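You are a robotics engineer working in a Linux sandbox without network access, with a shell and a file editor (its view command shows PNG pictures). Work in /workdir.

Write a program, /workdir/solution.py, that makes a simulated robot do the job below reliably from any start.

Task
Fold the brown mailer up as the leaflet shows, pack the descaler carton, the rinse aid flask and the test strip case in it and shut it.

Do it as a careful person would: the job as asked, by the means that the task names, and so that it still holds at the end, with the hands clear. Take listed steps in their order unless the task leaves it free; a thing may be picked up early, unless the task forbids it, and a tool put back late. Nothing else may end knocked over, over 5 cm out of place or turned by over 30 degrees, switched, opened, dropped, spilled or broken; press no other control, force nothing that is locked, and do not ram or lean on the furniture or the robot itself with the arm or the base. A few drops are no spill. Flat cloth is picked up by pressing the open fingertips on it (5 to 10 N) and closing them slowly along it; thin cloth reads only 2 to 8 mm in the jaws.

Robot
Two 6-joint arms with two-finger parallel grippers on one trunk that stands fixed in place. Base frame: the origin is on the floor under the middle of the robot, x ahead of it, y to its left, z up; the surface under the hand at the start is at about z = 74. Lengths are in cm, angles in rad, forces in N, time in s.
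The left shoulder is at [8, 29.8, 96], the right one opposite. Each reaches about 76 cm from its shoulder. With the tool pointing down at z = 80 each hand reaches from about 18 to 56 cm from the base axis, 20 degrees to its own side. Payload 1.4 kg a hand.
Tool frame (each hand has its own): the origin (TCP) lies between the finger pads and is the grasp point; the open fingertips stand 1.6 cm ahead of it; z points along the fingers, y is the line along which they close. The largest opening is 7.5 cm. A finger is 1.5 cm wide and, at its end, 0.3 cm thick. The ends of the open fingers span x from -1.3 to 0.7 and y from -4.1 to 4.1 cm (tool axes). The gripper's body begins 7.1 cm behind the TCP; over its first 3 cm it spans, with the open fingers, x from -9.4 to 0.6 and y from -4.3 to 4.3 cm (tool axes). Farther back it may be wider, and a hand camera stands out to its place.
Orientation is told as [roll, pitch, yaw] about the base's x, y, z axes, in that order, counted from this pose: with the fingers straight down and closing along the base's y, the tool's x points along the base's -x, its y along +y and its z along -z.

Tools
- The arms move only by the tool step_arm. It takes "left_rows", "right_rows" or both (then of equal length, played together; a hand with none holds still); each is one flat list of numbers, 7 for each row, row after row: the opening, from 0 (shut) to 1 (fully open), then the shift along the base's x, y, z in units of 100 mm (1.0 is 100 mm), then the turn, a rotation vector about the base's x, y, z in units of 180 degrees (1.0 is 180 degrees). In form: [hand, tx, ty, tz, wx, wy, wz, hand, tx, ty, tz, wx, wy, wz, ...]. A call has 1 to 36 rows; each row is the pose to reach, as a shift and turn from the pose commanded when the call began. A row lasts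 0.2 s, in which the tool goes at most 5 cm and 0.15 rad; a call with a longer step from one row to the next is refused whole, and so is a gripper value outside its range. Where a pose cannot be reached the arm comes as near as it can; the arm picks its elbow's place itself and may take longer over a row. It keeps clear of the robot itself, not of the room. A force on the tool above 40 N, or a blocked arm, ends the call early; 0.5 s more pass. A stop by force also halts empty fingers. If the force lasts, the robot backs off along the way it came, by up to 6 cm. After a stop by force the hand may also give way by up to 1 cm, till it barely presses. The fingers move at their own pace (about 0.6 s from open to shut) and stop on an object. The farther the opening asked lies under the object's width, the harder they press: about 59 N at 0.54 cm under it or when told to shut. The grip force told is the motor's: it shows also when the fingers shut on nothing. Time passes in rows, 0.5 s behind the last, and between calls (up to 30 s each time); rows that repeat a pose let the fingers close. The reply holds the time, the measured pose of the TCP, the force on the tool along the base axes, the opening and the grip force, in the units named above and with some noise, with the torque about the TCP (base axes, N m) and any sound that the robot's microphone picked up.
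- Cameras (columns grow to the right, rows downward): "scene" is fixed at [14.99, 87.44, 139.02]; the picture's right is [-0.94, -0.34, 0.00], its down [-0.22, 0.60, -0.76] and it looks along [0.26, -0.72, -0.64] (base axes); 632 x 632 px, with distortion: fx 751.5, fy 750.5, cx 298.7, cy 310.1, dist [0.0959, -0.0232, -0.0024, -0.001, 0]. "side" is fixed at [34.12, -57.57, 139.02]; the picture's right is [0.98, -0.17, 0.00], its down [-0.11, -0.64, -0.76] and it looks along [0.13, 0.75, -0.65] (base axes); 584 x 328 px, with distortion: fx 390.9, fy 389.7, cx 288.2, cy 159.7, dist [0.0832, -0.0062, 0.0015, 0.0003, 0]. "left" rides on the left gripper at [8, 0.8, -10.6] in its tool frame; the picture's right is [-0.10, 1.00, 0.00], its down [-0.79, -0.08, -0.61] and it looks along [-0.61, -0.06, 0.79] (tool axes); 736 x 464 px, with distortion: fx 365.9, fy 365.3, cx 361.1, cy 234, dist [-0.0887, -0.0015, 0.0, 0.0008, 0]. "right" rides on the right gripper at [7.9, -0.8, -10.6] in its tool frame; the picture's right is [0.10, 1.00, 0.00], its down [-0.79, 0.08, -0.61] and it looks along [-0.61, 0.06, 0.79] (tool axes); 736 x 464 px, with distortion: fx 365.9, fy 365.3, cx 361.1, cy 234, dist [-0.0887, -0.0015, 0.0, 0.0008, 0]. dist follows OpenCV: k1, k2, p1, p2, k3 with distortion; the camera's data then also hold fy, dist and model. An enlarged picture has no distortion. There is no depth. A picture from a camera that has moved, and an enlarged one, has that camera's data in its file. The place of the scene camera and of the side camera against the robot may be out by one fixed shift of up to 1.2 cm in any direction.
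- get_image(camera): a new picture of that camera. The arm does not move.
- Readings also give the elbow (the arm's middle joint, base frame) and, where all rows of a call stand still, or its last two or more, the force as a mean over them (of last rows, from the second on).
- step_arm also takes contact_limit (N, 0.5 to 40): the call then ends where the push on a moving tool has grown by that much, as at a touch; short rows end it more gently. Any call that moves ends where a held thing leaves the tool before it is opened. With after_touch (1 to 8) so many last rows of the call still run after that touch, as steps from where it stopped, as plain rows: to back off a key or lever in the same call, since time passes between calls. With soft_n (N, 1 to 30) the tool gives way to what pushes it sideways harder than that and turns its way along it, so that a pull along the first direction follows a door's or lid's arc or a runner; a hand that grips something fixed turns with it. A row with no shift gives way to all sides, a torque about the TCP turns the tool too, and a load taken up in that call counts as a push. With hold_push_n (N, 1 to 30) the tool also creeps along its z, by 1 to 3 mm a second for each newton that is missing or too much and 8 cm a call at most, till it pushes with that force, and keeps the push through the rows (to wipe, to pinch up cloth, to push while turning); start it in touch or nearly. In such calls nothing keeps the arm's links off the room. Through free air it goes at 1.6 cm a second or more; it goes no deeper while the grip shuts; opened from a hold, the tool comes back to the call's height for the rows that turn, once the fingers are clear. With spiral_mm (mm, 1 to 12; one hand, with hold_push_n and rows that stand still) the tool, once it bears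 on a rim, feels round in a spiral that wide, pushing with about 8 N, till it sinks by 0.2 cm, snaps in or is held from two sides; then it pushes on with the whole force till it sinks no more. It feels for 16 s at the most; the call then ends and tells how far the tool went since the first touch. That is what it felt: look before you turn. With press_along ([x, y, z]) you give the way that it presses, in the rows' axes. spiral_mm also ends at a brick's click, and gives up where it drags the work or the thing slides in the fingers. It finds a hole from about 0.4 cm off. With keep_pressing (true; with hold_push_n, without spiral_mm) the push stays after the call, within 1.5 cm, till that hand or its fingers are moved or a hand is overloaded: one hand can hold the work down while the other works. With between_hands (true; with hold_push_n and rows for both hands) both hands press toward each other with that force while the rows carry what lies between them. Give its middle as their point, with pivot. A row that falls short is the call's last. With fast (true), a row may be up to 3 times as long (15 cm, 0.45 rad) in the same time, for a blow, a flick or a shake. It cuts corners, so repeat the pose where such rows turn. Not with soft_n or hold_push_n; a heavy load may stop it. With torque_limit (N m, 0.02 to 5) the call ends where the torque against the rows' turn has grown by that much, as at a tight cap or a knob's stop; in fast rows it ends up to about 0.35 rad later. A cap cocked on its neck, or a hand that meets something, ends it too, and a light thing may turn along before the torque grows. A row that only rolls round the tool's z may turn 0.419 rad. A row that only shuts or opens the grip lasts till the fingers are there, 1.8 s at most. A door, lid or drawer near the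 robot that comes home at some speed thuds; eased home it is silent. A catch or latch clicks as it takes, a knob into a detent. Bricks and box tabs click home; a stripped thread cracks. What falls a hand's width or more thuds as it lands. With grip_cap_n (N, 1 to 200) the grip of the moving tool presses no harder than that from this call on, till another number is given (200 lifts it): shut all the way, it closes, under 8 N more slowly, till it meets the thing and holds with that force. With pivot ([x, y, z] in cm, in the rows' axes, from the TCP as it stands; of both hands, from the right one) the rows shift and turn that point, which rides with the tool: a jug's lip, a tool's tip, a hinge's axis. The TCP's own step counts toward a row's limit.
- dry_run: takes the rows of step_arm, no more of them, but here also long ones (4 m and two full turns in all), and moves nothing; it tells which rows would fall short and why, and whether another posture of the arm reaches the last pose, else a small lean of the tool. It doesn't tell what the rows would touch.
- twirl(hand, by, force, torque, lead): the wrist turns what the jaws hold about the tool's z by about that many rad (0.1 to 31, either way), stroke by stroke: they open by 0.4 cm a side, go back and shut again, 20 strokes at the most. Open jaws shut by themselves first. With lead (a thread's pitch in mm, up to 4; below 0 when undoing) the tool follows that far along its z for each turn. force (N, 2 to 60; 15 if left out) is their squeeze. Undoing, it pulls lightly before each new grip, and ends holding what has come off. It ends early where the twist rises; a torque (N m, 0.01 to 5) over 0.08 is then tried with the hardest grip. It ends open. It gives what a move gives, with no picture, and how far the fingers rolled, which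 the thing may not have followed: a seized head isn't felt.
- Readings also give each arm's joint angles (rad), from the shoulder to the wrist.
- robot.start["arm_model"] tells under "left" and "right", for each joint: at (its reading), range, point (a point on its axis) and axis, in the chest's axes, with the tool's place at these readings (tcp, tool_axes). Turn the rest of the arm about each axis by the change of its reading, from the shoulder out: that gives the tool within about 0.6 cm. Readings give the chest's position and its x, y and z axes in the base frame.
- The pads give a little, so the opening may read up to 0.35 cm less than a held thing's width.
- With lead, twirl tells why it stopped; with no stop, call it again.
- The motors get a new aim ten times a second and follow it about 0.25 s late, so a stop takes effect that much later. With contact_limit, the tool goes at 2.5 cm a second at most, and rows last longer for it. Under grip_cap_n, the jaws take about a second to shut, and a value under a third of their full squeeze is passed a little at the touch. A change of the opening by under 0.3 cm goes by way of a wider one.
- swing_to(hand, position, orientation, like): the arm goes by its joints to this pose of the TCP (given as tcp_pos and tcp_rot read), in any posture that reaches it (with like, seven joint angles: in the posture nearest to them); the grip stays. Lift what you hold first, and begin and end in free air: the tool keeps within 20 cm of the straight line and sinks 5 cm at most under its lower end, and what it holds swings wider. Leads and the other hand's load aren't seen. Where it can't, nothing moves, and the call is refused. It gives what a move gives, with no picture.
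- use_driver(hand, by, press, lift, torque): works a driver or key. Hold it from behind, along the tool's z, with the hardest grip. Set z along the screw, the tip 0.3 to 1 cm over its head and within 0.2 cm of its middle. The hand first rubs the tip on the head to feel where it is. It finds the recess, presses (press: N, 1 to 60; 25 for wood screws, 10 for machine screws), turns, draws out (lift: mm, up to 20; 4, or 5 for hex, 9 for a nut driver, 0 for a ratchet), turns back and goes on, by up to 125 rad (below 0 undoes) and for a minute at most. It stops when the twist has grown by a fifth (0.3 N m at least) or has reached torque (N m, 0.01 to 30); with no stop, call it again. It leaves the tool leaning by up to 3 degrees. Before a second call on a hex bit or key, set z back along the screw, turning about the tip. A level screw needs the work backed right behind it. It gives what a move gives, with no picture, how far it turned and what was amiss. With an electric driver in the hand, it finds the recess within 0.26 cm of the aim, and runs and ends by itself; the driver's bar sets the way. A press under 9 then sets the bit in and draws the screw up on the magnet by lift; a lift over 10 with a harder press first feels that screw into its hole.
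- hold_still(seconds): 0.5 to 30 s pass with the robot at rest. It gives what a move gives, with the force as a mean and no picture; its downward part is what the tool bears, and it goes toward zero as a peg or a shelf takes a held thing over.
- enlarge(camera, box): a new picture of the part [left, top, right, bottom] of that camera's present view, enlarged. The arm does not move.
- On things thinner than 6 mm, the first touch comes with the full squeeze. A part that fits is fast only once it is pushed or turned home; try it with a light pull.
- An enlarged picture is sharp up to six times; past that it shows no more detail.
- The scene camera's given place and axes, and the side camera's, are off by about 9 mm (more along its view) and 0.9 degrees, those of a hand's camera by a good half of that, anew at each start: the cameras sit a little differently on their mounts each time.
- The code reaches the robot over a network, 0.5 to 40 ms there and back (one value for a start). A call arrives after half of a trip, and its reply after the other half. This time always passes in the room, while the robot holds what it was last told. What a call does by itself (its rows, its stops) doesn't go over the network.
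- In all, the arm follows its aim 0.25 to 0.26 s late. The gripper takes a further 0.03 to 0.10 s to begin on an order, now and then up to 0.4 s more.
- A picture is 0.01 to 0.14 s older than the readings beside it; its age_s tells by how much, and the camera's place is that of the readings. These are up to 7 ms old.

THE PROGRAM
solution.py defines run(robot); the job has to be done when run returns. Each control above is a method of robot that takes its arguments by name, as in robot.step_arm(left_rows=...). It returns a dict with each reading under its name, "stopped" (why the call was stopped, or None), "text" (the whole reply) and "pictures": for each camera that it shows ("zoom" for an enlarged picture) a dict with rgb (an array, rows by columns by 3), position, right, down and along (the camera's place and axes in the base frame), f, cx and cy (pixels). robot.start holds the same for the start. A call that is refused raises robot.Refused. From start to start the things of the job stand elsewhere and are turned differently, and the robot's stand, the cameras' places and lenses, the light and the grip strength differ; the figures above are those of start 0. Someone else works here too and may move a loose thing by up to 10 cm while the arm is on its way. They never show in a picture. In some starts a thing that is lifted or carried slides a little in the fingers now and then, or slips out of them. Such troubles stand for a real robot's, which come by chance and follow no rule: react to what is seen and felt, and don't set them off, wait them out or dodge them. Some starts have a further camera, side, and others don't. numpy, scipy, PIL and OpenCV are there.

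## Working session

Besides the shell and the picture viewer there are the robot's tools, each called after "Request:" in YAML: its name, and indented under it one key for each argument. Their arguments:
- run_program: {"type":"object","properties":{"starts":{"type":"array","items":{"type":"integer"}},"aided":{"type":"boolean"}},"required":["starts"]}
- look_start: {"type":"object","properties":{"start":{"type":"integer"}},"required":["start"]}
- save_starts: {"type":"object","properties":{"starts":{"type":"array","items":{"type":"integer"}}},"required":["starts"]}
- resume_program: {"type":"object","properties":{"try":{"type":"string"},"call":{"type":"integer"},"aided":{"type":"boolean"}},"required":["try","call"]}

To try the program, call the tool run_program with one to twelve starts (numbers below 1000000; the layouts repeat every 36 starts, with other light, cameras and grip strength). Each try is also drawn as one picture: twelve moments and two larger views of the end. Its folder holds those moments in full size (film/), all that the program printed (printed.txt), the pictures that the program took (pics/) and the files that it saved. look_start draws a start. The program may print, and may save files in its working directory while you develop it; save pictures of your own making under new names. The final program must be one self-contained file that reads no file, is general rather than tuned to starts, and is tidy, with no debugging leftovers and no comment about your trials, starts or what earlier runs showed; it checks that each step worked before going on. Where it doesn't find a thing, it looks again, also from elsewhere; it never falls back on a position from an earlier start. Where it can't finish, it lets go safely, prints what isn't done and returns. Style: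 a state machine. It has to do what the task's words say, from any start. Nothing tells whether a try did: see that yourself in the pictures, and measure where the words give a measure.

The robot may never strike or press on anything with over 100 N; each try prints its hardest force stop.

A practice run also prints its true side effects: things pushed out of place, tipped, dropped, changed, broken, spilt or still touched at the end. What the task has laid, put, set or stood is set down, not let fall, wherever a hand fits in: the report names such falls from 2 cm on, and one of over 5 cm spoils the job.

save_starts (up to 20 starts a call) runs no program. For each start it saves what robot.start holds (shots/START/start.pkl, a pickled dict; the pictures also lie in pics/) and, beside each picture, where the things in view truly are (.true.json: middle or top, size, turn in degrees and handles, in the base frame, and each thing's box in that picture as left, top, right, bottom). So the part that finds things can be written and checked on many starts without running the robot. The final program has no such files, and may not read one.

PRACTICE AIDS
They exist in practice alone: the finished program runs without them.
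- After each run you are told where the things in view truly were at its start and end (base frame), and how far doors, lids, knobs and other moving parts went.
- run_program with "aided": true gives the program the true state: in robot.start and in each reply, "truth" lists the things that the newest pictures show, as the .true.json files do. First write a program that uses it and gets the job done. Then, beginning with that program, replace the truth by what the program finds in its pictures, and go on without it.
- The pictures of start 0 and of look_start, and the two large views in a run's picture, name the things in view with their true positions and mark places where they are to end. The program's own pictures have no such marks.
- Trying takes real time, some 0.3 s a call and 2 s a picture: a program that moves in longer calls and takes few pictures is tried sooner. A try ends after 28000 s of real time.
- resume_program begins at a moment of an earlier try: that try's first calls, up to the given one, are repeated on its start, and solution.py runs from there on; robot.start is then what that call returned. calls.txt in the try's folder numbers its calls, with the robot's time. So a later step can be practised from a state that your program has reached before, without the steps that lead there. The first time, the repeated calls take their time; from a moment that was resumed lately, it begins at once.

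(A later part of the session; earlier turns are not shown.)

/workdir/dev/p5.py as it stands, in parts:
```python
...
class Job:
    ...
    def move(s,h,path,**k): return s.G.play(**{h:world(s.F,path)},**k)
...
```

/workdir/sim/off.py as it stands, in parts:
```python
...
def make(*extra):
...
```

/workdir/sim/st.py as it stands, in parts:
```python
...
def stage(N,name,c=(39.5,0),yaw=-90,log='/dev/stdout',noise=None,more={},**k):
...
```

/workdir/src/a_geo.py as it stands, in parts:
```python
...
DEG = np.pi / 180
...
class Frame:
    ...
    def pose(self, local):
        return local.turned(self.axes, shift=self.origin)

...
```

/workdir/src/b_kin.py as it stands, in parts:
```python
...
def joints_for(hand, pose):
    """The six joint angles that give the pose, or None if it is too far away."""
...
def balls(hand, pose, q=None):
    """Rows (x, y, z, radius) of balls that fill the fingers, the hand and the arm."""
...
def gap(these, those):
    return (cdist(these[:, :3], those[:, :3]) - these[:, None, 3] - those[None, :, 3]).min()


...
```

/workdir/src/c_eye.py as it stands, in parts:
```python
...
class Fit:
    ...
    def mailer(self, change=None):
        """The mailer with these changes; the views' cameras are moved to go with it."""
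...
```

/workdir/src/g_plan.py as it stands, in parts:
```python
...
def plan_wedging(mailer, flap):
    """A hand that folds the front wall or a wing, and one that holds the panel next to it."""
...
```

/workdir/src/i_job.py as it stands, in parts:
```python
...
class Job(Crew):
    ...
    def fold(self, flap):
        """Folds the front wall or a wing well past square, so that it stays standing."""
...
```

View /workdir/runs/073_start3/film/06_279s.png

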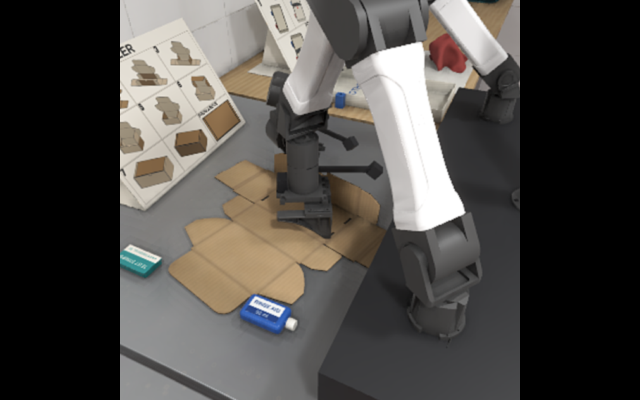

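```bash
cd /workdir && cat sim/st.py sim/run; ls sim/*.py dev; cat dev/ld.py 2>/dev/null || cat sim/ld.py; ls runs/073_start3/*.pkl | head -50 | xargs -n1 basename | tr '\n' ' '
```

```text
"""stage(name, ...) -> (S, job): the offline model in a prepared state"""
from off import *
import model
HANDS=('left','right')
def angles(name):
    a={}
    if name!='flat': a.update({'front wall':85,'right lid wing':102,'left lid wing':102})
    if name in('back','ears','side','built'): a.update({'back wall':(77,86),'lid':-83,'right lid wing':96})
    if name in('ears','side','built'):
        for h in HANDS: a.update({h+' front ear':90,h+' back ear':88})
    for h in {'side':['right'],'built':HANDS}.get(name,[]):
        a.update({'back wall':(90,86),h+' back ear':90,h+' outer wall':(90,53),h+' wall top':(90,58),h+' inner wall':(90,65)})
    return a
def stage(N,name,c=(39.5,0),yaw=-90,log='/dev/stdout',noise=None,more={},**k):
    items={}
    if name=='built': model.ITEMS['descaler carton']=((8.5,5,1.8),0.15,'.9 .4 .1 1'); items={'descaler carton':(c[0],c[1],yaw)}
    S=Sim(c,yaw,items,**k)
    if items: S.d.qpos[S.m.jnt_qposadr[S.m.body('descaler_carton').jntadr[0]]+2]+=0.0032
    S.set_angles({**angles(name),**more}); sides={'side':['right'],'built':HANDS}.get(name,[])
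    for h in sides: S.d.eq_active[S.m.equality(h+'_latch').id]=1
    j=N['job'](S,0,log,noise); j.locked=set(sides)
    for h in HANDS: j.restart(h,7.5)
    j.look(()); j.park_both()
    return S,j
#!/bin/bash
cd /workdir; PYTHONPATH=/workdir/sim:/workdir/dev:$PYTHONPATH OMP_NUM_THREADS=1 OPENBLAS_NUM_THREADS=1 exec python3 "$@"
sim/cal.py
sim/fing.py
sim/go.py
sim/lay.py
sim/model.py
sim/model_old.py
sim/off.py
sim/outline.py
sim/robot.py
sim/st.py
sim/t1.py
sim/t10.py
sim/t11.py
sim/t12.py
sim/t2.py
sim/t3.py
sim/t4.py
sim/t5.py
sim/t6.py
sim/t7.py
sim/t8.py
sim/t9.py
sim/top.py

dev:
base.py
build.py
draw.py
e1.py
e10.py
e11.py
e12.py
e13.py
e14.py
e15.py
e16.py
e17.py
e18.py
e19.py
e2.py
e20.py
e21.py
e22.py
e23.py
e24.py
e25.py
e26.py
e27.py
e28.py
e29.py
e3.py
e30.py
e31.py
e32.py
e33.py
e34.py
e4.py
e5.py
e6.py
e7.py
e8.py
e9.py
ed.py
f1.py
hooks.py
ideal.py
kin.py
ld.py
lg
mk.py
mont.py
p1.py
p2.py
p3.py
p4.py
p5.py
survey.py
t.py
tap.py
v1.py
vb.py
x1.py
"""loads the src files into one namespace"""
import glob,os,sys,pickle,json,time
import numpy as np
np.set_printoptions(precision=2,suppress=True,linewidth=170)
def src(*extra,upto='z'):
    N={'__name__':'solution'}
    for f in sorted(glob.glob('/workdir/src/*.py')):
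        if os.path.basename(f)[0]<=upto: exec(compile(open(f).read(),f,'exec'),N)
    for f in extra: exec(compile(open('/workdir/dev/%s.py'%f).read(),f,'exec'),N)
    return N
def start(n): return pickle.load(open('/workdir/shots/%d/start.pkl'%n,'rb'))
cp_0000_survey.pkl cp_0033_inspect.pkl cp_0036_shift_test_strip_case.pkl cp_0043_recover.pkl cp_0045_inspect.pkl cp_0049_shift_descaler_carton.pkl cp_0063_inspect.pkl cp_0067_shift_rinse_aid_flask.pkl cp_0081_inspect.pkl cp_0085_shift_test_strip_case.pkl cp_0102_inspect.pkl cp_0102_recover.pkl cp_0106_shift_test_strip_case.pkl cp_0109_inspect.pkl cp_0109_recover.pkl cp_0113_shift_test_strip_case.pkl cp_0129_inspect.pkl cp_0134_shift_test_strip_case.pkl cp_0145_inspect.pkl cp_0149_pry_front.pkl cp_0160_inspect.pkl cp_0164_fold_front.pkl cp_0183_inspect.pkl cp_0188_fold_front.pkl cp_0207_recover.pkl cp_0209_inspect.pkl cp_0214_fold_front.pkl cp_0236_recover.pkl cp_0238_inspect.pkl cp_0243_fold_front.pkl cp_0266_inspect.pkl cp_0271_fold_front.pkl cp_0289_inspect.pkl look_0036.pkl look_0049.pkl look_0067.pkl look_0085.pkl look_0106.pkl look_0113.pkl look_0134.pkl look_0149.pkl look_0153.pkl look_0164.pkl look_0168.pkl look_0175.pkl look_0188.pkl look_0192.pkl look_0198.pkl look_0214.pkl look_0218.pkl 
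```

```bash
cd /workdir && cat > /tmp/t6.py <<'E'
from st import *
N=make(); globals().update({k:N[k] for k in ('plan_wedging','joints_for','DEG','gap','balls','joint_room')})
c=(36.5,4.5); yaw=-19; rest=float(sys.argv[1])
S,j=stage(N,'flat',c,yaw,more={'front wall':rest},log='/tmp/o.txt')
w,h=plan_wedging(j.mailer,'front'); F=j.mailer.frame
print(w.hand,w.score,h.hand,h.score); 
p=h.move['press'][-1]; print('holder',p.place,p.axes[:,0],p.axes[:,2])
hb=balls(h.hand,F.pose(p))
for p in w.move['meet']+w.move['fold']: print(p.place,p.axes[:,0],p.axes[:,2],p.force,joints_for(w.hand,F.pose(p))/DEG,'%.1f'%gap(hb,balls(w.hand,F.pose(p))))
N['OPT']['fine']=['fold']
j.fold('front')
E
sim/run /tmp/t6.py 9; grep -v "settle\|reach\|park" /tmp/o.txt | cut -c1-170
```

```text
right 1.0 left 1.0
holder [-7.   1.   1.9] [-0.71 -0.71  0.  ] [ 0.  0. -1.]
[  7.   -12.72   2.06] [-1.  0.  0.] [ 0.    0.53 -0.85] [0. 0. 0.] [ 16.93  36.98 119.17   3.72  64.59  40.51] 12.4
[  7.   -12.72   2.06] [-1.  0.  0.] [ 0.    0.53 -0.85] [ 0.    5.58 -0.04] [ 16.93  36.98 119.17   3.72  64.59  40.51] 12.4
[  7.   -12.37   3.31] [-1.  0.  0.] [ 0.    0.53 -0.85] [ 0.    5.65 -0.63] [ 17.37  35.06 118.48   6.13  64.74  40.97] 11.8
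[  7.   -11.8    4.47] [-1.  0.  0.] [ 0.    0.53 -0.85] [ 0.    5.6  -1.21] [ 18.1   33.58 117.33   8.44  65.    41.72] 11.2
[  7.   -10.98   5.47] [-1.  0.  0.] [ 0.    0.53 -0.85] [ 0.    5.11 -1.42] [ 19.12  32.72 115.72  10.46  65.36  42.77] 10.5
[ 7.   -9.96  6.27] [-1.  0.  0.] [ 0.    0.53 -0.85] [ 0.    4.74 -1.52] [ 20.35  32.46 113.74  12.19  65.81  44.03] 9.7
[ 7.   -9.19  6.57] [-1.  0.  0.] [ 0.    0.53 -0.85] [ 0.    5.14 -1.25] [ 21.24  32.78 112.33  12.91  66.14  44.94] 9.3
[ 7.   -8.2   6.97] [-1.  0.  0.] [ 0.    0.53 -0.85] [ 0.    5.26 -1.58] [ 22.36  33.22 110.41  13.93  66.56  46.08] 8.7
[ 7.   -7.15  7.19] [-1.  0.  0.] [ 0.    0.53 -0.85] [ 0.    5.45 -2.31] [ 23.51  34.05 108.4   14.66  67.01  47.23] 8.2
[ 7.   -6.07  7.2 ] [-1.  0.  0.] [ 0.    0.53 -0.85] [ 0.    5.52 -3.17] [ 24.64  35.22 106.36  15.09  67.45  48.36] 7.5
[ 7.   -5.02  7.01] [-1.  0.  0.] [ 0.    0.53 -0.85] [ 0.    5.49 -4.01] [ 25.71  36.68 104.36  15.22  67.88  49.42] 6.8
[ 7.   -4.02  6.63] [-1.  0.  0.] [ 0.    0.53 -0.85] [ 0.    5.35 -4.88] [ 26.7   38.36 102.48  15.06  68.28  50.39] 6.3
[ 7.   -3.1   6.07] [-1.  0.  0.] [ 0.    0.53 -0.85] [ 0.    5.05 -5.84] [ 27.56  40.2  100.77  14.63  68.63  51.24] 5.8
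[ 7.   -2.31  5.35] [-1.  0.  0.] [ 0.    0.53 -0.85] [ 0.    4.56 -6.87] [28.29 42.12 99.29 13.93 68.94 51.95] 5.6
[ 7.   -1.67  4.49] [-1.  0.  0.] [ 0.    0.53 -0.85] [ 0.    3.52 -8.09] [28.87 44.06 98.09 12.99 69.18 52.51] 5.0
   2 t   1   look <module>>stage:4 (36.5 4.5 -19) F9
   5 t  11   look hold>begin:148 (36.5 4.5 -19) F9
   6 t  13    do>play:119 l e[ 0. -0. -0.] F[2. 1. 6.] w7.50 | 
   7 t  14    do>play:119 l e[ 0.3 -0.2 -0. ] F[ 1.  1. 10.] w7.50 | 
   8 t  14    do>play:119 l e[ 0.3 -0.2 -0. ] F[ 1.  1. 10.] w7.50 | 
   9 t  16    do>play:119 l e[ 0.2 -0.1 -0. ] F[ 1.  1. 32.] w7.49 | 
  10 t  20   look fold>begin:226 (36.5 4.5 -19) F9
  11 t  22    do>play:119 r e[-0.  0.  0.] F[ 3. -1.  6.] w0.08 | 
  12 t  24    do>play:119 r e[0.  0.5 0.2] F[ -8. -14.   5.] w0.07 | 
  13 t  24    do>play:119 r e[-0.   0.6  0.6] F[-1. -8. -7.] w0.07 | F16
  14 t  25    do>play:119 r e[-0.   0.9  1. ] F[-0. -8. -8.] w0.06 | F23
  15 t  26    do>play:119 r e[-0.   1.4  1.3] F[-0. -8. -8.] w0.06 | F29
  16 t  27    do>play:119 r e[-0.   1.9  1.3] F[  0. -10.  -6.] w0.06 | F36
  17 t  28    do>play:119 r e[0.  1.7 1. ] F[ -3. -12.   1.] w0.06 | F48
  18 t  29    do>play:119 r e[0.1 0.7 0.5] F[ -8. -13.   5.] w0.07 | F66
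  19 t  30    do>play:119 r e[0.1 0.7 0.7] F[ -8. -15.   4.] w0.07 | F75
  20 t  31    do>play:119 r e[0.1 0.5 0.6] F[ -8. -15.   5.] w0.07 | F89
  21 t  32    do>play:119 r e[0.1 0.5 0.4] F[ -9. -15.   6.] w0.07 | F101
  21 t  32         hits left_mid-1/front_wall 1N
  22 t  32    do>play:119 r e[0.1 1.5 0.1] F[ -9. -20.  11.] w0.07 | 
  22 t  32         hits left_mid-1/front_wall 6N
  23 t  33    do>play:119 r e[0.1 2.5 0.5] F[ -9. -23.  14.] w0.06 | 
  23 t  33         hits left_mid-1/front_wall 8N
  24 t  34    do>play:119 r e[0.2 3.5 1.4] F[ -8. -23.  14.] w0.06 | 
  24 t  34         hits left_mid-1/front_wall 6N
  25 t  35    do>play:119 r e[0.6 4.6 2.8] F[ -7. -20.  12.] w0.07 | F88
  25 t  35         hits left_mid-1/front_wall 2N; right_mid1/front_wall 3N
  26 t  36    do>play:119 r e[0.6 4.5 2.9] F[ -6. -26.  12.] w0.05 | 
  26 t  36         hits right_mid1/front_wall 3N
  27 t  46    wait 10 | mailer[36.7, 4.9, 74.1] y-17 t0
  28 t  49    let_go>play:171 r e[-0.1 -0.1 -0. ] F[ 9.  8. -2.] w4.50 | F52
  28 t  49         hits right_mid1/front_wall 3N
  29 t  52    let_go>play:171 l e[-0.1  0.   0. ] F[ 0.  1. -6.] w7.50 | 
```

```bash
cd /workdir && dev/lg 073_start1 195 260 "off (" | cut -c1-150 | head -70
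```

```text
195 t 300 carry:194 l e[-0.2 -0.2 -0.2] F[0 -3 0] w0.19 | L-82 mailer[40.4, -0.5, 74.3] y-89 t1
199 t 305 carry>let_go:198 l e[0.1 -0.2 0.7] F[-1 -1 -2] w3.01
199 t 305 STATE inspect
203 t 308 look inspect:18 (39.7 -1.0 -90) B75 L-83 lbe-9 lw101 rbe-10 rw100 cpu 0.2
203 t 308 STATE pry front
207 t 312 look pry>begin:160 (39.3 -1.5 -90) B75 L-82 lbe-9 lw101 rbe-10 rw100 cpu 0.1
208 t 313 pry>begin:160 l e[0.1 0 0.1] F[0 2 1] w7.50
210 t 317 pry:162 l e[0.3 0.8 0.1] F[-2 -1 24] w7.49
211 t 318 pry:164 l e[0.3 0.7 0.1] F[-3 -2 25] w6.45 | mailer[39.9, -0.4, 74.2] y-88 t0
212 t 322 pry:165 l e[0.3 0.1 0.1] F[-3 -3 21] w6.44 | F32
213 t 325 pry>let_go:166 l e[-0.2 0 0.1] F[1 2 0] w7.49 | F9
213 t 325 STATE inspect
217 t 327 look inspect:18 (39.6 -1.0 -90) F8 B74 L-82 lbe-9 lw100 rbe-10 rw100 cpu 0.2
217 t 327 STATE fold front
221 t 334 look hold>begin:171 (39.4 -0.8 -90) F8 B73 L-82 lbe-9 lw100 rbe-9 rw100 cpu 0.1
222 t 336 hold>begin:171 l e[-0.2 0.1 -0.1] F[1 0 1] w7.49
227 t 342 fold>hold:171 l e[0.4 0.9 0.5] F[-2 -1 28] w7.48
231 t 345 look fold>begin:172 (39.3 -0.6 -90) F8 B74 L-82 lbe-9 lw100 rbe-9 rw100 cpu 0.1
232 t 346 fold>begin:172 r e[-0.8 0.7 0.1] F[4 -3 14] w7.51
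237 t 352 fold:175 r e[-1 1.4 0.4] F[7 -12 17] w7.52
238 t 356 fold:176 r e[-1.7 7 1.9] F[7 -22 28] w3.28 | F35 B72 mailer[41.6, -0.3, 74.1] y-83 t0
239 t 357 ** stopped in row 2 (right hand): the force on the tool passed its limit at 41 N (the readings are from after the stop)
241 t 359 fold:179 r e[0 0 -0] F[1 -2 5] w3.13
241 t 359 SETBACK
241 t 359 STATE recover
242 t 362 recover>back_off:0 r e[0.2 -0.4 0 ] F[-1 0 -1] w5.14 | F24
243 t 366 recover>back_off:0 l e[0.2 -0.2 0.7] F[-1 0 -2] w7.49
243 t 366 STATE inspect
248 t 371 look inspect:18 (41.4 -1.0 -84) F23 B73 L-82 lbe-9 lw99 rbe-9 rw100 cpu 1.7
248 t 371 STATE carry
253 t 377 look carry>begin:191 FAILED (41.4 -1.0 -84) F23 B73 L-82 lbe-9 lw99 rbe-9 rw100 cpu 0.2
256 t 377 look carry>begin:191 (41.7 -1.1 -84) F23 B73 L-82 lbe-9 lw98 rbe-9 rw100 cpu 0.1
257 t 379 carry>begin:191 l e[0.1 0.2 0 ] F[0 -2 0] w4.02
260 t 382 carry>shut_on:192 l e[0 0 -0.1] F[-2 -3 -0] w0.19 | mailer[41.7, -1.5, 74.2] y-83 t0
```

```bash
cd /workdir && cat > /tmp/t6.py <<'E'
from st import *
N=make(); globals().update({k:N[k] for k in ('plan_wedging','joints_for','DEG','gap','balls','joint_room')})
c=eval(sys.argv[1]); yaw=c[2]; more=eval(sys.argv[2]); flap=sys.argv[3] if len(sys.argv)>3 else 'front'
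S,j=stage(N,'flat',c[:2],yaw,more=more,log='/tmp/o.txt')
w,h=plan_wedging(j.mailer,flap); F=j.mailer.frame
print(w.hand,w.score,h.hand,h.score); 
p=h.move['press'][-1]; print('holder',p.place,p.axes[:,0],p.axes[:,2],joints_for(h.hand,F.pose(p))/DEG)
hb=balls(h.hand,F.pose(p))
for p in w.move['down']+w.move['fold'][::4]: print(p.place,p.axes[:,0],p.axes[:,2],p.force,joints_for(w.hand,F.pose(p))/DEG,'%.1f'%gap(hb,balls(w.hand,F.pose(p))))
N['OPT']['fine']=['fold']
j.fold(flap)
E
sim/run /tmp/t6.py "(39.5,-0.8,-90)" "{'front wall':9,'back wall':(75,84),'lid':-83,'right lid wing':100,'left lid wing':100}"; grep -v "settle\|reach\|park" /tmp/o.txt | cut -c1-170; dev/lg 073_start1 217 239 | grep "off"; grep -a "settle" runs/073_start1/log.txt | awk '$1>220 && $1<240'; grep -a offsets -A3 runs/073_start1/log.txt
```

```text
left 0.72 right 0.925
holder [7.   1.17 2.  ] [-0.   -0.97 -0.26] [ 0.    0.26 -0.97] [32.68 41.47 99.8  26.02 98.03 31.78]
[ -7.22 -10.36   3.27] [-0.88  0.16 -0.44] [ 0.47  0.3  -0.83] [0. 0. 0.] [ 48.46  17.34 147.25 -18.21  85.11 -45.1 ] 6.9
[-7.22 -8.63  4.62] [-0.88  0.16 -0.44] [ 0.47  0.3  -0.83] [ 0.    5.65 -0.63] [ 45.75  15.81 143.76 -12.97  83.61 -47.36] 7.5
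[-7.22 -6.64  7.59] [-0.88  0.16 -0.44] [ 0.47  0.3  -0.83] [ 0.    4.51 -1.56] [ 42.93  11.94 138.35  -3.39  82.07 -49.74] 7.6
[-7.22 -3.04  7.76] [-0.88  0.16 -0.44] [ 0.47  0.3  -0.83] [ 0.    5.49 -4.01] [ 38.48  16.53 131.37  -0.4   79.65 -53.53] 6.4
[-7.22  0.31  5.24] [-0.88  0.16 -0.44] [ 0.47  0.3  -0.83] [ 0.    3.52 -8.09] [ 34.99  25.38 125.85  -3.15  77.79 -56.54] 4.6
   2 t   1   look <module>>stage:4 (39.5 -0.8 -90) F9 B77 L-86 lw100 rw100
   5 t  10   look hold>begin:148 (39.5 -0.8 -90) F9 B77 L-86 lw100 rw100
   6 t  11    do>play:119 r e[-0.  0.  0.] F[-0.  2.  6.] w7.50 | 
   7 t  12    do>play:119 r e[-0.2  0.3 -0. ] F[-0.  2.  9.] w7.50 | 
   8 t  13    do>play:119 r e[-0.2  0.3 -0. ] F[-0.  2.  9.] w7.50 | 
   9 t  14    do>play:119 r e[-0.2  0.3  0. ] F[ 1.  1. 31.] w7.50 | 
  10 t  17   look fold>begin:226 (39.5 -0.8 -90) F9 B77 L-86 lw100 rw100
  11 t  19    do>play:119 l e[ 0. -0.  0.] F[-1.  2. 10.] w7.50 | 
  12 t  20    do>play:119 l e[-0.   0.1  0. ] F[ -6. -14.   7.] w7.51 | 
  13 t  21    do>play:119 l e[0.  0.1 0.2] F[  1.  -7. -11.] w7.46 | F18
  14 t  22    do>play:119 l e[0.2 0.1 0.4] F[  2.  -5. -12.] w6.65 | F26 mailer[39.7, -0.7, 74.1] y-91 t0
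  15 t  23    do>play:119 l e[0.3 0.4 0.6] F[  2.  -5. -12.] w5.84 | F33
  16 t  24    do>play:119 l e[0.4 0.8 0.8] F[  2.  -6. -11.] w5.03 | F39
  17 t  24    do>play:119 l e[0.5 1.4 1. ] F[ -1. -10.  -4.] w4.23 | F44 mailer[40.0, -0.7, 74.1] y-92 t0
  18 t  25    do>play:119 l e[0.5 1.4 0.8] F[ -6. -15.   4.] w3.42 | F54
  19 t  26    do>play:119 l e[0.4 0.8 0.6] F[ -6. -14.   5.] w3.01 | F68
  20 t  27    do>play:119 l e[0.4 1.  0.8] F[ -5. -16.   5.] w3.01 | F75
  21 t  28    do>play:119 l e[0.5 1.7 1.2] F[ -5. -17.   5.] w3.01 | 
  22 t  28    do>play:119 l e[0.7 2.4 1.7] F[ -5. -17.   5.] w3.02 | 
  23 t  29    do>play:119 l e[0.9 2.9 2.1] F[ -5. -17.   6.] w3.02 | F77 mailer[40.2, -0.6, 74.1] y-93 t0
  23 t  29         hits left_mid-1/front_wall 2N
  24 t  30    do>play:119 l e[1.2 3.3 2.5] F[ -4. -16.   7.] w3.02 | 
  24 t  30         hits left_mid-1/front_wall 1N
  25 t  31    do>play:119 l e[1.6 3.6 2.8] F[ -4. -15.   7.] w3.01 | 
  25 t  31         hits left_mid-1/front_wall 3N
  26 t  32    do>play:119 l e[1.8 3.1 2.7] F[ -5. -15.   2.] w3.02 | mailer[40.5, -0.6, 74.1] y-94 t0
  26 t  32         hits left_mid-1/front_wall 2N
  27 t  42    wait 10 | mailer[41.4, -0.5, 74.1] y-98 t0
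  28 t  45    let_go>play:171 l e[-0.  -0.1 -0. ] F[ 8.  8. -2.] w4.50 | F45
  28 t  45         hits left_mid-1/front_wall 3N
  29 t  48    let_go>play:171 r e[-0.1 -0.2 -0. ] F[ 1. -1. -6.] w7.50 | 
217 t 327 off (0.15 0.28 -1.7) lw11 rw4 BAD
221 t 334 off (-0.07 0.03 -2.1) lw11 rw3 BAD
231 t 345 off (-0.31 -0.01 -1.7) lw11 rw3 BAD
 226 t 339    settle l e[-0.1 -0.1 -0.1] F[1. 1. 0.] w7.49 | 
 236 t 350    settle r e[-0.7  0.6  0.1] F[ 8. -6. 18.] w7.52 | 
  33 t  57   offsets [ 0.49 -0.27  0.57  0.01  0.45  4.37] [-1.17  0.41  0.11  2.99  1.37 -1.22] mounts [-0.32 -0.59  0.79  0.1  -0.18  0.22] [-0.3  -0.15 -0.38 -0.06 -0.2   0.1 ]
  33 t  57   mailer (29.4 -1.1 -75)  items {'test': '47.8 -34.0 2', 'desc': '25.1 -24.3 -179', 'rins': '34.7 38.4 65'} flat [31.5  0.  74. ]
  33 t  57   shift [-0.57 -0.48  0.  ] yaw -1.2 true items {'test': ([48.7, -32.1, 74.8], -3.0), 'desc': ([26.3, -23.9, 74.9], -179.0), 'rins': ([34.7, 37.6, 75.0], 48.0)}
  33 t  57 STATE inspect
```

```bash
cd /workdir && cat src/c_eye.py
```

```text
# -------------------------------------------------------------------- vision

# Colours as log(R/B) and log(R/G), relative to neutral grey.
CARD_COLOUR = vec(0.43, 0.17)
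FINGER_PARTS = (
    np.array([(0.7, 0, 1.6), (-0.5, 0, 1.6), (0.7, 0.3, 1.6), (-1.7, 0, 0.2), (0.7, 0.7, -1.2), (-2.7, 0, -1.2)]),
    np.array([(0.7, 0, -1.2), (0.7, 0.7, -1.2), (-2.7, 0, -1.2), (-4.5, 0, -3.6), (0.7, 2.2, -4.5),
              (0.7, 2.6, -5.9), (0.7, 0, -6.8), (-6.5, 0, -5.25)]))
CARRIAGE = np.array([(x, y, z) for x in (0.8, -4) for y in (-6.3, 6.3) for z in (-5.8, -8)])


def nominal_mount(hand):
    """The place and the axes (right, down, along) of a hand's camera in the tool frame."""
    aside = turn(Z, -5.6 * SIGN[hand])
    return aside @ vec(8, 0, -10.61), aside @ np.array([(0, 1, 0), (-0.7907, 0, -0.6122), (-0.6122, 0, 0.7907)]).T


def lookup(image, pixels):
    """The image's values at pixels given as rows by columns by 2; zero outside it."""
    pixels = np.nan_to_num(pixels, nan=-99).astype(np.float32)
    return cv2.remap(image, pixels[..., 0], pixels[..., 1], cv2.INTER_LINEAR)


def neutral_colour(chroma):
    """The colour cast: the chroma that is common by itself and with the card's colour added."""
    counts = np.histogram2d(*chroma[::4, ::4].reshape(-1, 2).T, bins=(120, 70), range=((-0.4, 0.8), (-0.3, 0.4)))[0]
    counts = np.sqrt(cv2.GaussianBlur(counts, (0, 0), 1.5))
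    paired = counts[:77, :53] + counts[43:, 17:]
    return (np.array(np.unravel_index(paired.argmax(), paired.shape)) + 0.5) / 100 - (0.4, 0.3)


class View:
    """A picture without distortion or colour cast, and the pose of its camera."""

    def __init__(self, picture):
        rows, columns = picture['rgb'].shape[:2]
        self.place = np.asarray(picture['position'], float)
        self.axes = np.array([picture['right'], picture['down'], picture['along']], float).T
        self.f, self.centre = picture['f'], vec(picture['cx'] + 24, picture['cy'] + 24)
        lens = np.array([(self.f, 0, picture['cx']), (0, picture.get('fy', self.f), picture['cy']), (0, 0, 1)])
        plain = np.array([(self.f, 0, self.centre[0]), (0, self.f, self.centre[1]), (0, 0, 1)])
        maps = cv2.initUndistortRectifyMap(lens, np.asarray(picture.get('dist', np.zeros(5)), float), None, plain,
                                           (columns + 48, rows + 48), cv2.CV_32FC1)
        self.inside = (maps[0] > 1) & (maps[0] < columns - 2) & (maps[1] > 1) & (maps[1] < rows - 2)
        rgb = cv2.remap(picture['rgb'].astype(np.float32), *maps, cv2.INTER_LINEAR, borderMode=cv2.BORDER_REPLICATE)
        logs = np.log(cv2.GaussianBlur(rgb, (0, 0), 0.7) + 12)
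        self.light = logs.mean(2)
        chroma = logs[..., :1] - logs[..., :0:-1]
        self.chroma = chroma - neutral_colour(chroma).astype(np.float32)
        warmth = self.chroma @ (CARD_COLOUR / (CARD_COLOUR @ CARD_COLOUR)).astype(np.float32)
        tint = np.abs(self.chroma[..., 1] - 0.39 * self.chroma[..., 0])
        self.card = np.clip(warmth / 0.9, 0, 1) * np.clip(3 - tint / 0.05, 0, 1) * np.clip(6 - 3 * warmth, 0, 1)
        self.clear = self.inside.astype(np.float32)

    def pixels(self, points):
        local = (points - self.place) @ self.axes
        depth = np.where(local[..., 2:] > 1, local[..., 2:], np.nan)
        return self.centre + self.f * local[..., :2] / depth

    def pixel_rates(self, points, normals):
        """How far a pixel moves along its normal for each cm that its point moves along x, y and z."""
        local = (points - self.place) @ self.axes
        rates = np.c_[normals, -(normals * local[:, :2]).sum(1) / local[:, 2]] * self.f / local[:, 2:]
        return rates @ self.axes.T

    def on_level(self, pixels, height):
        rays = np.c_[(pixels - self.centre) / self.f, np.ones(len(pixels))] @ self.axes.T
        return self.place + rays * (height - self.place[2]) / rays[:, 2:]

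    def paint(self, canvas, corners, value=1, shrink=1):
        """Fills the picture of a convex body's corners, cut off close before the camera."""
        local = (corners - self.place) @ self.axes
        near = local[:, 2] < 2
        if near.all():
            return
        if near.any():
            cuts = [a + (b - a) * (2 - a[2]) / (b[2] - a[2]) for a in local[near] for b in local[~near]]
            local = np.vstack([local[~near], cuts])
        pixels = (self.centre + self.f * local[:, :2] / local[:, 2:] + 0.5) / shrink - 0.5
        cv2.fillConvexPoly(canvas, cv2.convexHull((pixels * 8).astype(np.int32)), value, shift=3)

    def mask_robot(self, own, poses, joints, slack):
        """Marks where the hands and arms may hide the table; `own` is the hand that bears the camera."""
        hidden = np.zeros(self.card.shape, np.uint8)
        for hand, pose in poses.items():
            parts = [(part + (0, pose.width / 2, 0)) * (1, k, 1) for part in FINGER_PARTS for k in (1, -1)]
            for part in parts + [CARRIAGE]:
                self.paint(hidden, pose.place + part @ pose.axes.T)
            if hand != own:
                for ball in balls(hand, pose, joints[hand])[FINGERS:]:
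                    self.paint(hidden, ball[:3] + (ball[3] + 0.8) * BALL_CORNERS)
        hidden = cv2.dilate(hidden, cv2.getStructuringElement(cv2.MORPH_ELLIPSE, (2 * slack + 1,) * 2))
        self.clear = (self.inside & (hidden == 0)).astype(np.float32)

    def evidence(self):
        """From +1 where the picture shows card to -1 where it surely shows none."""
        signed = 2 * self.card - 1
        return np.where(self.clear > 0, signed, np.maximum(signed, 0) * self.inside)


BALL_CORNERS = np.array([corner / norm(corner) for corner in np.array(list(product((-1, 0, 1), repeat=3))) if corner.any()])
CELL = 0.7
GRID = np.stack([*np.meshgrid(np.arange(0, 95, CELL), np.arange(-70, 70, CELL)), np.full((200, 136), TABLE)], -1)


def find_blank(views):
    """The flat blank's frame, and the share of its outline that the views bear out."""
    evidence = sum(lookup(view.evidence(), view.pixels(GRID)) for view in views)
    evidence = np.clip(evidence, -1, 1)
    best = (-np.inf, None)
    for yaw in range(-180, 180, 4):
        shape = np.zeros((101, 101), np.uint8)
        for outline in OUTLINES:
            corners = outline @ turn(Z, yaw)[:2, :2].T / CELL + 50
            cv2.fillConvexPoly(shape, (corners * 8).astype(np.int32), 1, shift=3)
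        rim = cv2.dilate(shape, np.ones((9, 9))) - shape
        score = cv2.filter2D(evidence, -1, (shape - 0.7 * rim).astype(np.float32), borderType=cv2.BORDER_CONSTANT)
        score /= shape.sum() + 0.7 * rim.sum()
        cell = np.unravel_index(score.argmax(), score.shape)
        if score[cell] > best[0]:
            best = (score[cell], Frame(*GRID[cell][:2], yaw))
    return best[1], best[0]


def edge_samples(spacing=0.5):
    """Points on the panels' cut edges, creases and slots: panel, place, outward direction, and 1 for a crease."""
    rows = []

    def add(i, outline, kind_of):
        for a, b in zip(outline, np.roll(outline, -1, axis=0)):
            count = max(1, int(norm(b - a) / spacing))
            outward = (b - a)[::-1] * (1, -1) / norm(b - a)
            for part in (np.arange(count) + 0.5) / count:
                point = a + (b - a) * part
                if kind_of(point, outward) is not None:
                    rows.append((i, *point, *outward, kind_of(point, outward)))

    for i, name in enumerate(NAMES):
        def kind_of(point, outward):
            beyond = BORDERS[..., :2] @ (point + 0.05 * outward) + BORDERS[..., 2]
            touching = np.flatnonzero(beyond.max(1) < 0)
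            notch = name == 'front' and abs(point[0]) < 1.2 and outward[1] < 0
            tab = name.endswith('inner') and abs(point[0]) > 24 and 1.5 < abs(point[1]) < 4.1
            if notch or tab or any(PARENT[j] == i for j in touching):
                return None
            return int(PARENT[i] in touching)
        add(i, OUTLINES[i], kind_of)
    for sx, sy in product((1, -1), repeat=2):
        add(0, np.array(flipped([(9.1, 1.7), (9.1, 3.95), (9.55, 3.95), (9.55, 1.7)], sx, sy)), lambda *_: 0)
    rows = np.array(rows)
    return rows[:, 0].astype(int), rows[:, 1:3], rows[:, 3:5], rows[:, 5] > 0


EDGE_PANEL, EDGE_PLACE, EDGE_OUTWARD, EDGE_IS_CREASE = edge_samples()


def silhouette(view, mailer, shrink):
    canvas = np.zeros((view.card.shape[0] // shrink, view.card.shape[1] // shrink), np.uint8)
    for i in range(len(NAMES)):
        view.paint(canvas, mailer.corners(i), shrink=shrink)
    return canvas


class Edges:
    """The mailer's edges that a view should show: their points, pixels and outward normals."""

    def __init__(self, view, mailer):
        chosen = np.flatnonzero(~EDGE_IS_CREASE | (np.abs(mailer.angles[EDGE_PANEL]) > 28))
        panel, axes = EDGE_PANEL[chosen], mailer.axes[EDGE_PANEL[chosen]]
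        points = mailer.origins[panel] + np.einsum('nij,nj->ni', axes[..., :2], EDGE_PLACE[chosen])
        outward = np.einsum('nij,nj->ni', axes[..., :2], EDGE_OUTWARD[chosen])
        sight = points - view.place
        sight /= np.linalg.norm(sight, axis=1)[:, None]
        across = np.cross(np.cross(outward, axes[..., 2]), sight)
        breadth = np.linalg.norm(across, axis=1)
        across *= (np.sign((across * outward).sum(1) + 1e-9) / (breadth + 1e-9))[:, None]
        crease = EDGE_IS_CREASE[chosen]
        points = points + across * (CARD / 2 * np.abs((across * axes[..., 2]).sum(1)))[:, None]
        pixels = view.pixels(points)
        seen = (breadth > 0.3) & (lookup(view.clear, pixels[None])[0] > 0.99)
        seen[seen] = ~mailer.hides(view.place, points[seen] - 0.35 * sight[seen])
        self.panel, self.points, self.pixels, self.crease = panel[seen], points[seen], pixels[seen], crease[seen]
        normals = across[seen] @ view.axes[:, :2]
        self.normals = normals / np.linalg.norm(normals, axis=1)[:, None]
        self.length = np.minimum(0.5 * breadth[seen] * view.f / np.linalg.norm(self.points - view.place, axis=1), 10)
        self.free = np.zeros(len(self.panel), bool)
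        if seen.any():
            beside = lookup(silhouette(view, mailer, 1), (self.pixels + 4 * self.normals)[None])[0]
            self.free = (beside == 0) | (self.panel == 0) & (np.abs(EDGE_PLACE[chosen][seen, 0]) < 9.6)

    def strength(self, view, reach):
        """How much the picture looks like each edge at the offsets -reach .. reach along its normal."""
        line = self.pixels[:, None] + self.normals[:, None] * np.arange(-reach - 2, reach + 3)[None, :, None]
        card, light, clear = (lookup(image, line) for image in (view.card, view.light, view.clear))
        fall = (card[:, :-4] + card[:, 1:-3] - card[:, 3:-1] - card[:, 4:]) / 2
        step = np.abs(light[:, 1:-3] - light[:, 3:-1]) / 0.3 * np.minimum(card[:, :-4], card[:, 4:])
        within = np.maximum(np.minimum(step, 0.5 + 0.1 * step), fall)
        return np.where(self.free[:, None], fall, within) * (np.minimum(clear[:, :-4], clear[:, 4:]) > 0.99)


def peaks(strength, reach):
    """The offset and the height of the best peak in each row, nearer ones preferred."""
    offsets = np.arange(-reach, reach + 1)
    best = np.clip((strength * np.exp(-0.7 * (offsets / reach) ** 2)).argmax(1), 1, 2 * reach - 1)
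    before, top, after = (strength[np.arange(len(best)), best + shift] for shift in (-1, 0, 1))
    return offsets[best] + np.clip((before - after) / np.minimum(before - 2 * top + after, -1e-6) / 2, -1, 1), top


def robust_step(rates, offsets, weights, width, prior, current):
    """The change of the unknowns that best explains the offsets, and its information matrix."""
    step = np.zeros(rates.shape[1])
    for scale in np.linspace(1.0, 0.45, 5) * width:
        trust = weights / (1 + ((offsets - rates @ step) / scale) ** 2) ** 2
        information = rates.T @ (rates * trust[:, None])
        step = np.linalg.solve(information + np.diag(prior), rates.T @ (trust * offsets) - prior * current)
    return step, information


def climb(score, start, steps, rounds):
    """Walks uphill along each unknown in turn, with ever smaller steps."""
    best, top = np.array(start, float), score(start)
    for size in 0.5 ** np.arange(rounds):
        for _ in range(6):
            before = top
            for i, sign in product(np.flatnonzero(steps), (1, -1)):
                trial = best.copy()
                trial[i] += sign * size * steps[i]
                value = score(trial)
                if value > top:
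                    best, top = trial, value
            if top == before:
                break
    return best, top


class Fit:
    """The mailer's pose and creases as some views show them.

    The unknowns are changes to a guess: the mailer's x, y and yaw, the angle of each
    crease, and for each camera a shift and a turn about its fingertips.  The spreads
    tell how far each of them may be out.
    """

    CREASES, CAMERAS = 3, 3 + len(NAMES)

    def __init__(self, views, guess, pose_spread, crease_spread, camera_spread):
        self.views, self.guess = views, guess
        self.spread = np.maximum(np.r_[pose_spread, crease_spread, np.tile(camera_spread, len(views))], 1e-3)
        self.cameras = [(view.place, view.axes, view.place + 14 * view.axes[:, 2]) for view in views]
        self.evidence = [cv2.resize(view.evidence(), (view.card.shape[1] // 4, view.card.shape[0] // 4),
                                    interpolation=cv2.INTER_AREA) for view in views]
        self.change = np.zeros(len(self.spread))
        self.information = np.zeros((len(self.spread),) * 2)

    def mailer(self, change=None):
        """The mailer with these changes; the views' cameras are moved to go with it."""
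        change = self.change if change is None else change
        for view, (place, axes, pivot), own in zip(self.views, self.cameras, change[self.CAMERAS:].reshape(-1, 6)):
            swing = turn(own[3:])
            view.place, view.axes = pivot + swing @ (place - pivot) + own[:3], swing @ axes
        frame = Frame(*(self.guess.frame.origin[:2] + change[:2]), self.guess.frame.yaw + change[2])
        return Mailer(frame, self.guess.angles + change[self.CREASES:self.CAMERAS])

    def area_score(self, change):
        mailer = self.mailer(change)
        covered = sum((evidence * silhouette(view, mailer, 4)).sum() for view, evidence in zip(self.views, self.evidence))
        return float(covered) - 2 * np.log1p((change / self.spread) ** 2).sum()

    def full_score(self, change):
        score, mailer = self.area_score(change), self.mailer(change)
        for view in self.views:
            edges = Edges(view, mailer)
            if len(edges.panel):
                score += (np.minimum(edges.strength(view, 3).max(1), 0.5) - 0.22) @ edges.length
        return score

    def align(self, unknowns, steps, rounds=4):
        sizes = np.zeros(len(self.change))
        sizes[unknowns] = steps
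        self.change, score = climb(self.area_score, self.change, sizes, rounds)
        return score

    def scan(self, name, angles):
        """Tries these angles of one crease, and takes the best if it is clearly better than the present one."""
        trials = np.tile(self.change, (len(angles), 1))
        trials[:, self.CREASES + INDEX[name]] = angles - self.guess[name]
        scores = [self.full_score(trial) for trial in trials]
        if max(scores) > self.full_score(self.change) + 60:
            self.change = trials[np.argmax(scores)]

    def rates(self, number, mailer, edges):
        """How far each edge moves in one view, in pixels, with each unknown."""
        per_cm = self.views[number].pixel_rates(edges.points, edges.normals)
        moment = np.cross(edges.points, per_cm)

        def about(point):
            return (moment - np.cross(point, per_cm)) * DEG

        rates = np.zeros((len(per_cm), len(self.change)))
        rates[:, :3] = np.c_[per_cm[:, :2], about(mailer.frame.origin) @ Z]
        for i in range(1, len(NAMES)):
            _, pivot, axis, _ = PANELS[NAMES[i]]
            turning = about(mailer.origins[i] + mailer.axes[i] @ pivot) @ (mailer.axes[i] @ axis)
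            rates[:, self.CREASES + i] = turning * LINEAGE[edges.panel, i]
        first = self.CAMERAS + 6 * number
        rates[:, first:first + 6] = -np.c_[per_cm, about(self.cameras[number][2])]
        return rates

    def refine(self, reaches=(12, 9, 6, 4, 3, 3)):
        """Moves the model's edges onto the nearest edges in the pictures."""
        for reach in reaches:
            mailer, found = self.mailer(), []
            for number, view in enumerate(self.views):
                edges = Edges(view, mailer)
                if len(edges.panel):
                    found.append((self.rates(number, mailer, edges), *peaks(edges.strength(view, reach), reach), edges.free))
            if found:
                rates, offsets, heights, free = (np.concatenate(part) for part in zip(*found))
                weights = np.clip(heights / 0.15 - 1, 0, 1) * np.where(free, 0.12, 0.04)
                step, self.information = robust_step(rates, offsets, weights, reach * 0.7, self.spread ** -2, self.change)
                self.change = self.change + step

    def share(self):
        """The share of the mailer's outline that the pictures bear out."""
        mailer, met = self.mailer(), []
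        for view in self.views:
            edges = Edges(view, mailer)
            if edges.free.any():
                slack = np.maximum(0.22 * view.f / np.linalg.norm(edges.points - view.place, axis=1), 2)
                near = np.abs(np.arange(-7, 8)) <= slack[:, None]
                met += list((edges.strength(view, 7) * near).max(1)[edges.free] > 0.17)
        return sum(met) / max(len(met), 25)


# In the order of packing: the size of each item's coloured body, its colour, and its white
# label as half its length and where it begins and ends across the top.
ITEMS = {
    'test strip case': (vec(7.6, 4.4, 1.6), vec(-0.63, -0.64), (3.8, -2.2, -0.6)),
    'descaler carton': (vec(8.5, 5.0, 1.8), vec(1.1, 0.49), (4.25, -2.5, -0.65)),
    'rinse aid flask': (vec(7.2, 4.5, 1.9), vec(-0.82, -0.33), (2.85, 0.1, 2.0)),
}
BLOCK = np.array(list(product((-0.5, 0.5), (-0.5, 0.5), (0, 1))))


def item_corners(name, frame):
    return frame.points(BLOCK * ITEMS[name][0])


def item_colour(view, name):
    """From 0 to 1, how well each pixel has the item's colour."""
    colour = ITEMS[name][1].astype(np.float32)
    depth = view.chroma @ colour / (colour @ colour)
    astray = np.abs(view.chroma @ (colour[::-1] * (1, -1)).astype(np.float32)) / (colour @ colour)
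    least = 0.6 if colour[0] > 0 else 0.35
    return np.clip((depth - least) / 0.15, 0, 1) * np.clip(2 - astray / (0.03 + 0.07 * np.abs(depth)), 0, 1) * view.inside


def patches_of(view, colour):
    """Rough places of the patches of a colour that have about the size of an item."""
    patches = cv2.morphologyEx((colour > 0.5).astype(np.uint8), cv2.MORPH_CLOSE, np.ones((5, 5)))
    _, _, sizes, middles = cv2.connectedComponentsWithStats(patches)
    places = view.on_level(middles[1:], TABLE + 1.4)
    areas = sizes[1:, 4] * (np.linalg.norm(places - view.place, axis=1) / view.f) ** 2
    return [place for area, place in zip(areas, places) if 4 < area < 70 and 12 < place[0] < 85
            and abs(place[1]) < 60 and (place - view.place) @ view.axes[:, 2] > 0]


def fit_item(view, name, colour, near):
    """The item's frame near a rough place, how well it fits the picture, and the share of it in plain view."""
    size, _, (half, start, end) = ITEMS[name]
    label = np.array([(x, y, size[2]) for x in (-half, half) for y in (start, end)])
    scale = view.f / norm(near - view.place)
    left, top = np.clip(np.nan_to_num(view.pixels(near)) - 9 * scale, 0, np.array(view.card.shape[::-1]) - 9).astype(int)
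    window = np.s_[top:top + int(18 * scale), left:left + int(18 * scale)]
    lettering = cv2.getStructuringElement(cv2.MORPH_ELLIPSE, (2 * int(0.35 * scale) + 1,) * 2)
    colour = cv2.morphologyEx(colour[window].astype(np.float32), cv2.MORPH_CLOSE, lettering)
    evidence = colour - (1 - colour) * view.clear[window]

    def coloured(values):
        frame, canvas = Frame(*values), np.zeros(view.card.shape, np.uint8)
        view.paint(canvas, item_corners(name, frame))
        view.paint(canvas, frame.points(label), 0)
        return canvas[window]

    def score(values):
        canvas = coloured(values)
        return cv2.mean(evidence, canvas)[0] * cv2.countNonZero(canvas)

    starts = [(*Frame(*near[:2], yaw).points(0.3 * (start + end) * Y)[:2], yaw) for yaw in range(0, 360, 15)]
    starts.sort(key=score)
    values, _ = max((climb(score, first, (0.8, 0.8, 10), 4) for first in starts[-3:]), key=lambda result: result[1])
    frame, canvas = Frame(*values), coloured(values)
    agreement = (colour * canvas).sum() / max(np.maximum(colour, canvas * view.clear[window]).sum(), 1)
    spots = frame.points(np.array(list(product(np.linspace(-0.6, 0.6, 5), (-0.6, 0, 0.6), (1,)))) * size)
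    return frame, agreement, lookup(view.clear, view.pixels(spots)[None]).mean()


def bare_table(view, points):
    """For each point, 1 where the view shows the grey table, -1 where it shows something else, else 0."""
    pixels = view.pixels(points)[None]
    grey = np.abs(lookup(view.chroma, pixels)[0, :, 0]) < 0.08
    return np.where(lookup(view.clear, pixels)[0] > 0.99, 2 * grey - 1, 0)


def on_table(view, place):
    ring = Frame(*place[:2], 0).points([(7 * cos(angle), 7 * sin(angle), 0) for angle in range(0, 360, 10)])
    around = bare_table(view, ring)
    return (around > 0).sum() > 0.6 * (around < 0).sum()


def find_item(view, name):
    """The frame of the patch that looks most like the item, and from 0 to 1 how well it was seen."""
    colour = item_colour(view, name)
    fits = [fit_item(view, name, colour, place) for place in patches_of(view, colour) if on_table(view, place)]
    return max(((frame, agreement * shown) for frame, agreement, shown in fits if agreement > 0.5),
               key=lambda each: each[1], default=(None, 0.0))


def follow_item(view, name, known):
    """The frame of an item that is expected near a known frame and may be partly out of the picture; or None."""
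    frame, agreement, shown = fit_item(view, name, item_colour(view, name), known.origin)
    if agreement < 0.55 or shown < 0.19:
        return None
    return Frame(*frame.origin[:2], known.yaw + wrap(2 * (frame.yaw - known.yaw)) / 2)


def shows_inside(view, name, frame):
    """Whether the item's colour is seen through the opening of a box with this frame."""
    opening, middle = np.zeros(view.card.shape, np.uint8), frame.points(3 * Z)
    view.paint(opening, frame.points([(x, y, WALL) for x in (-9, 9) for y in (-5, 5)]))
    return (item_colour(view, name) * opening).sum() * (norm(middle - view.place) / view.f) ** 2 > 4
```

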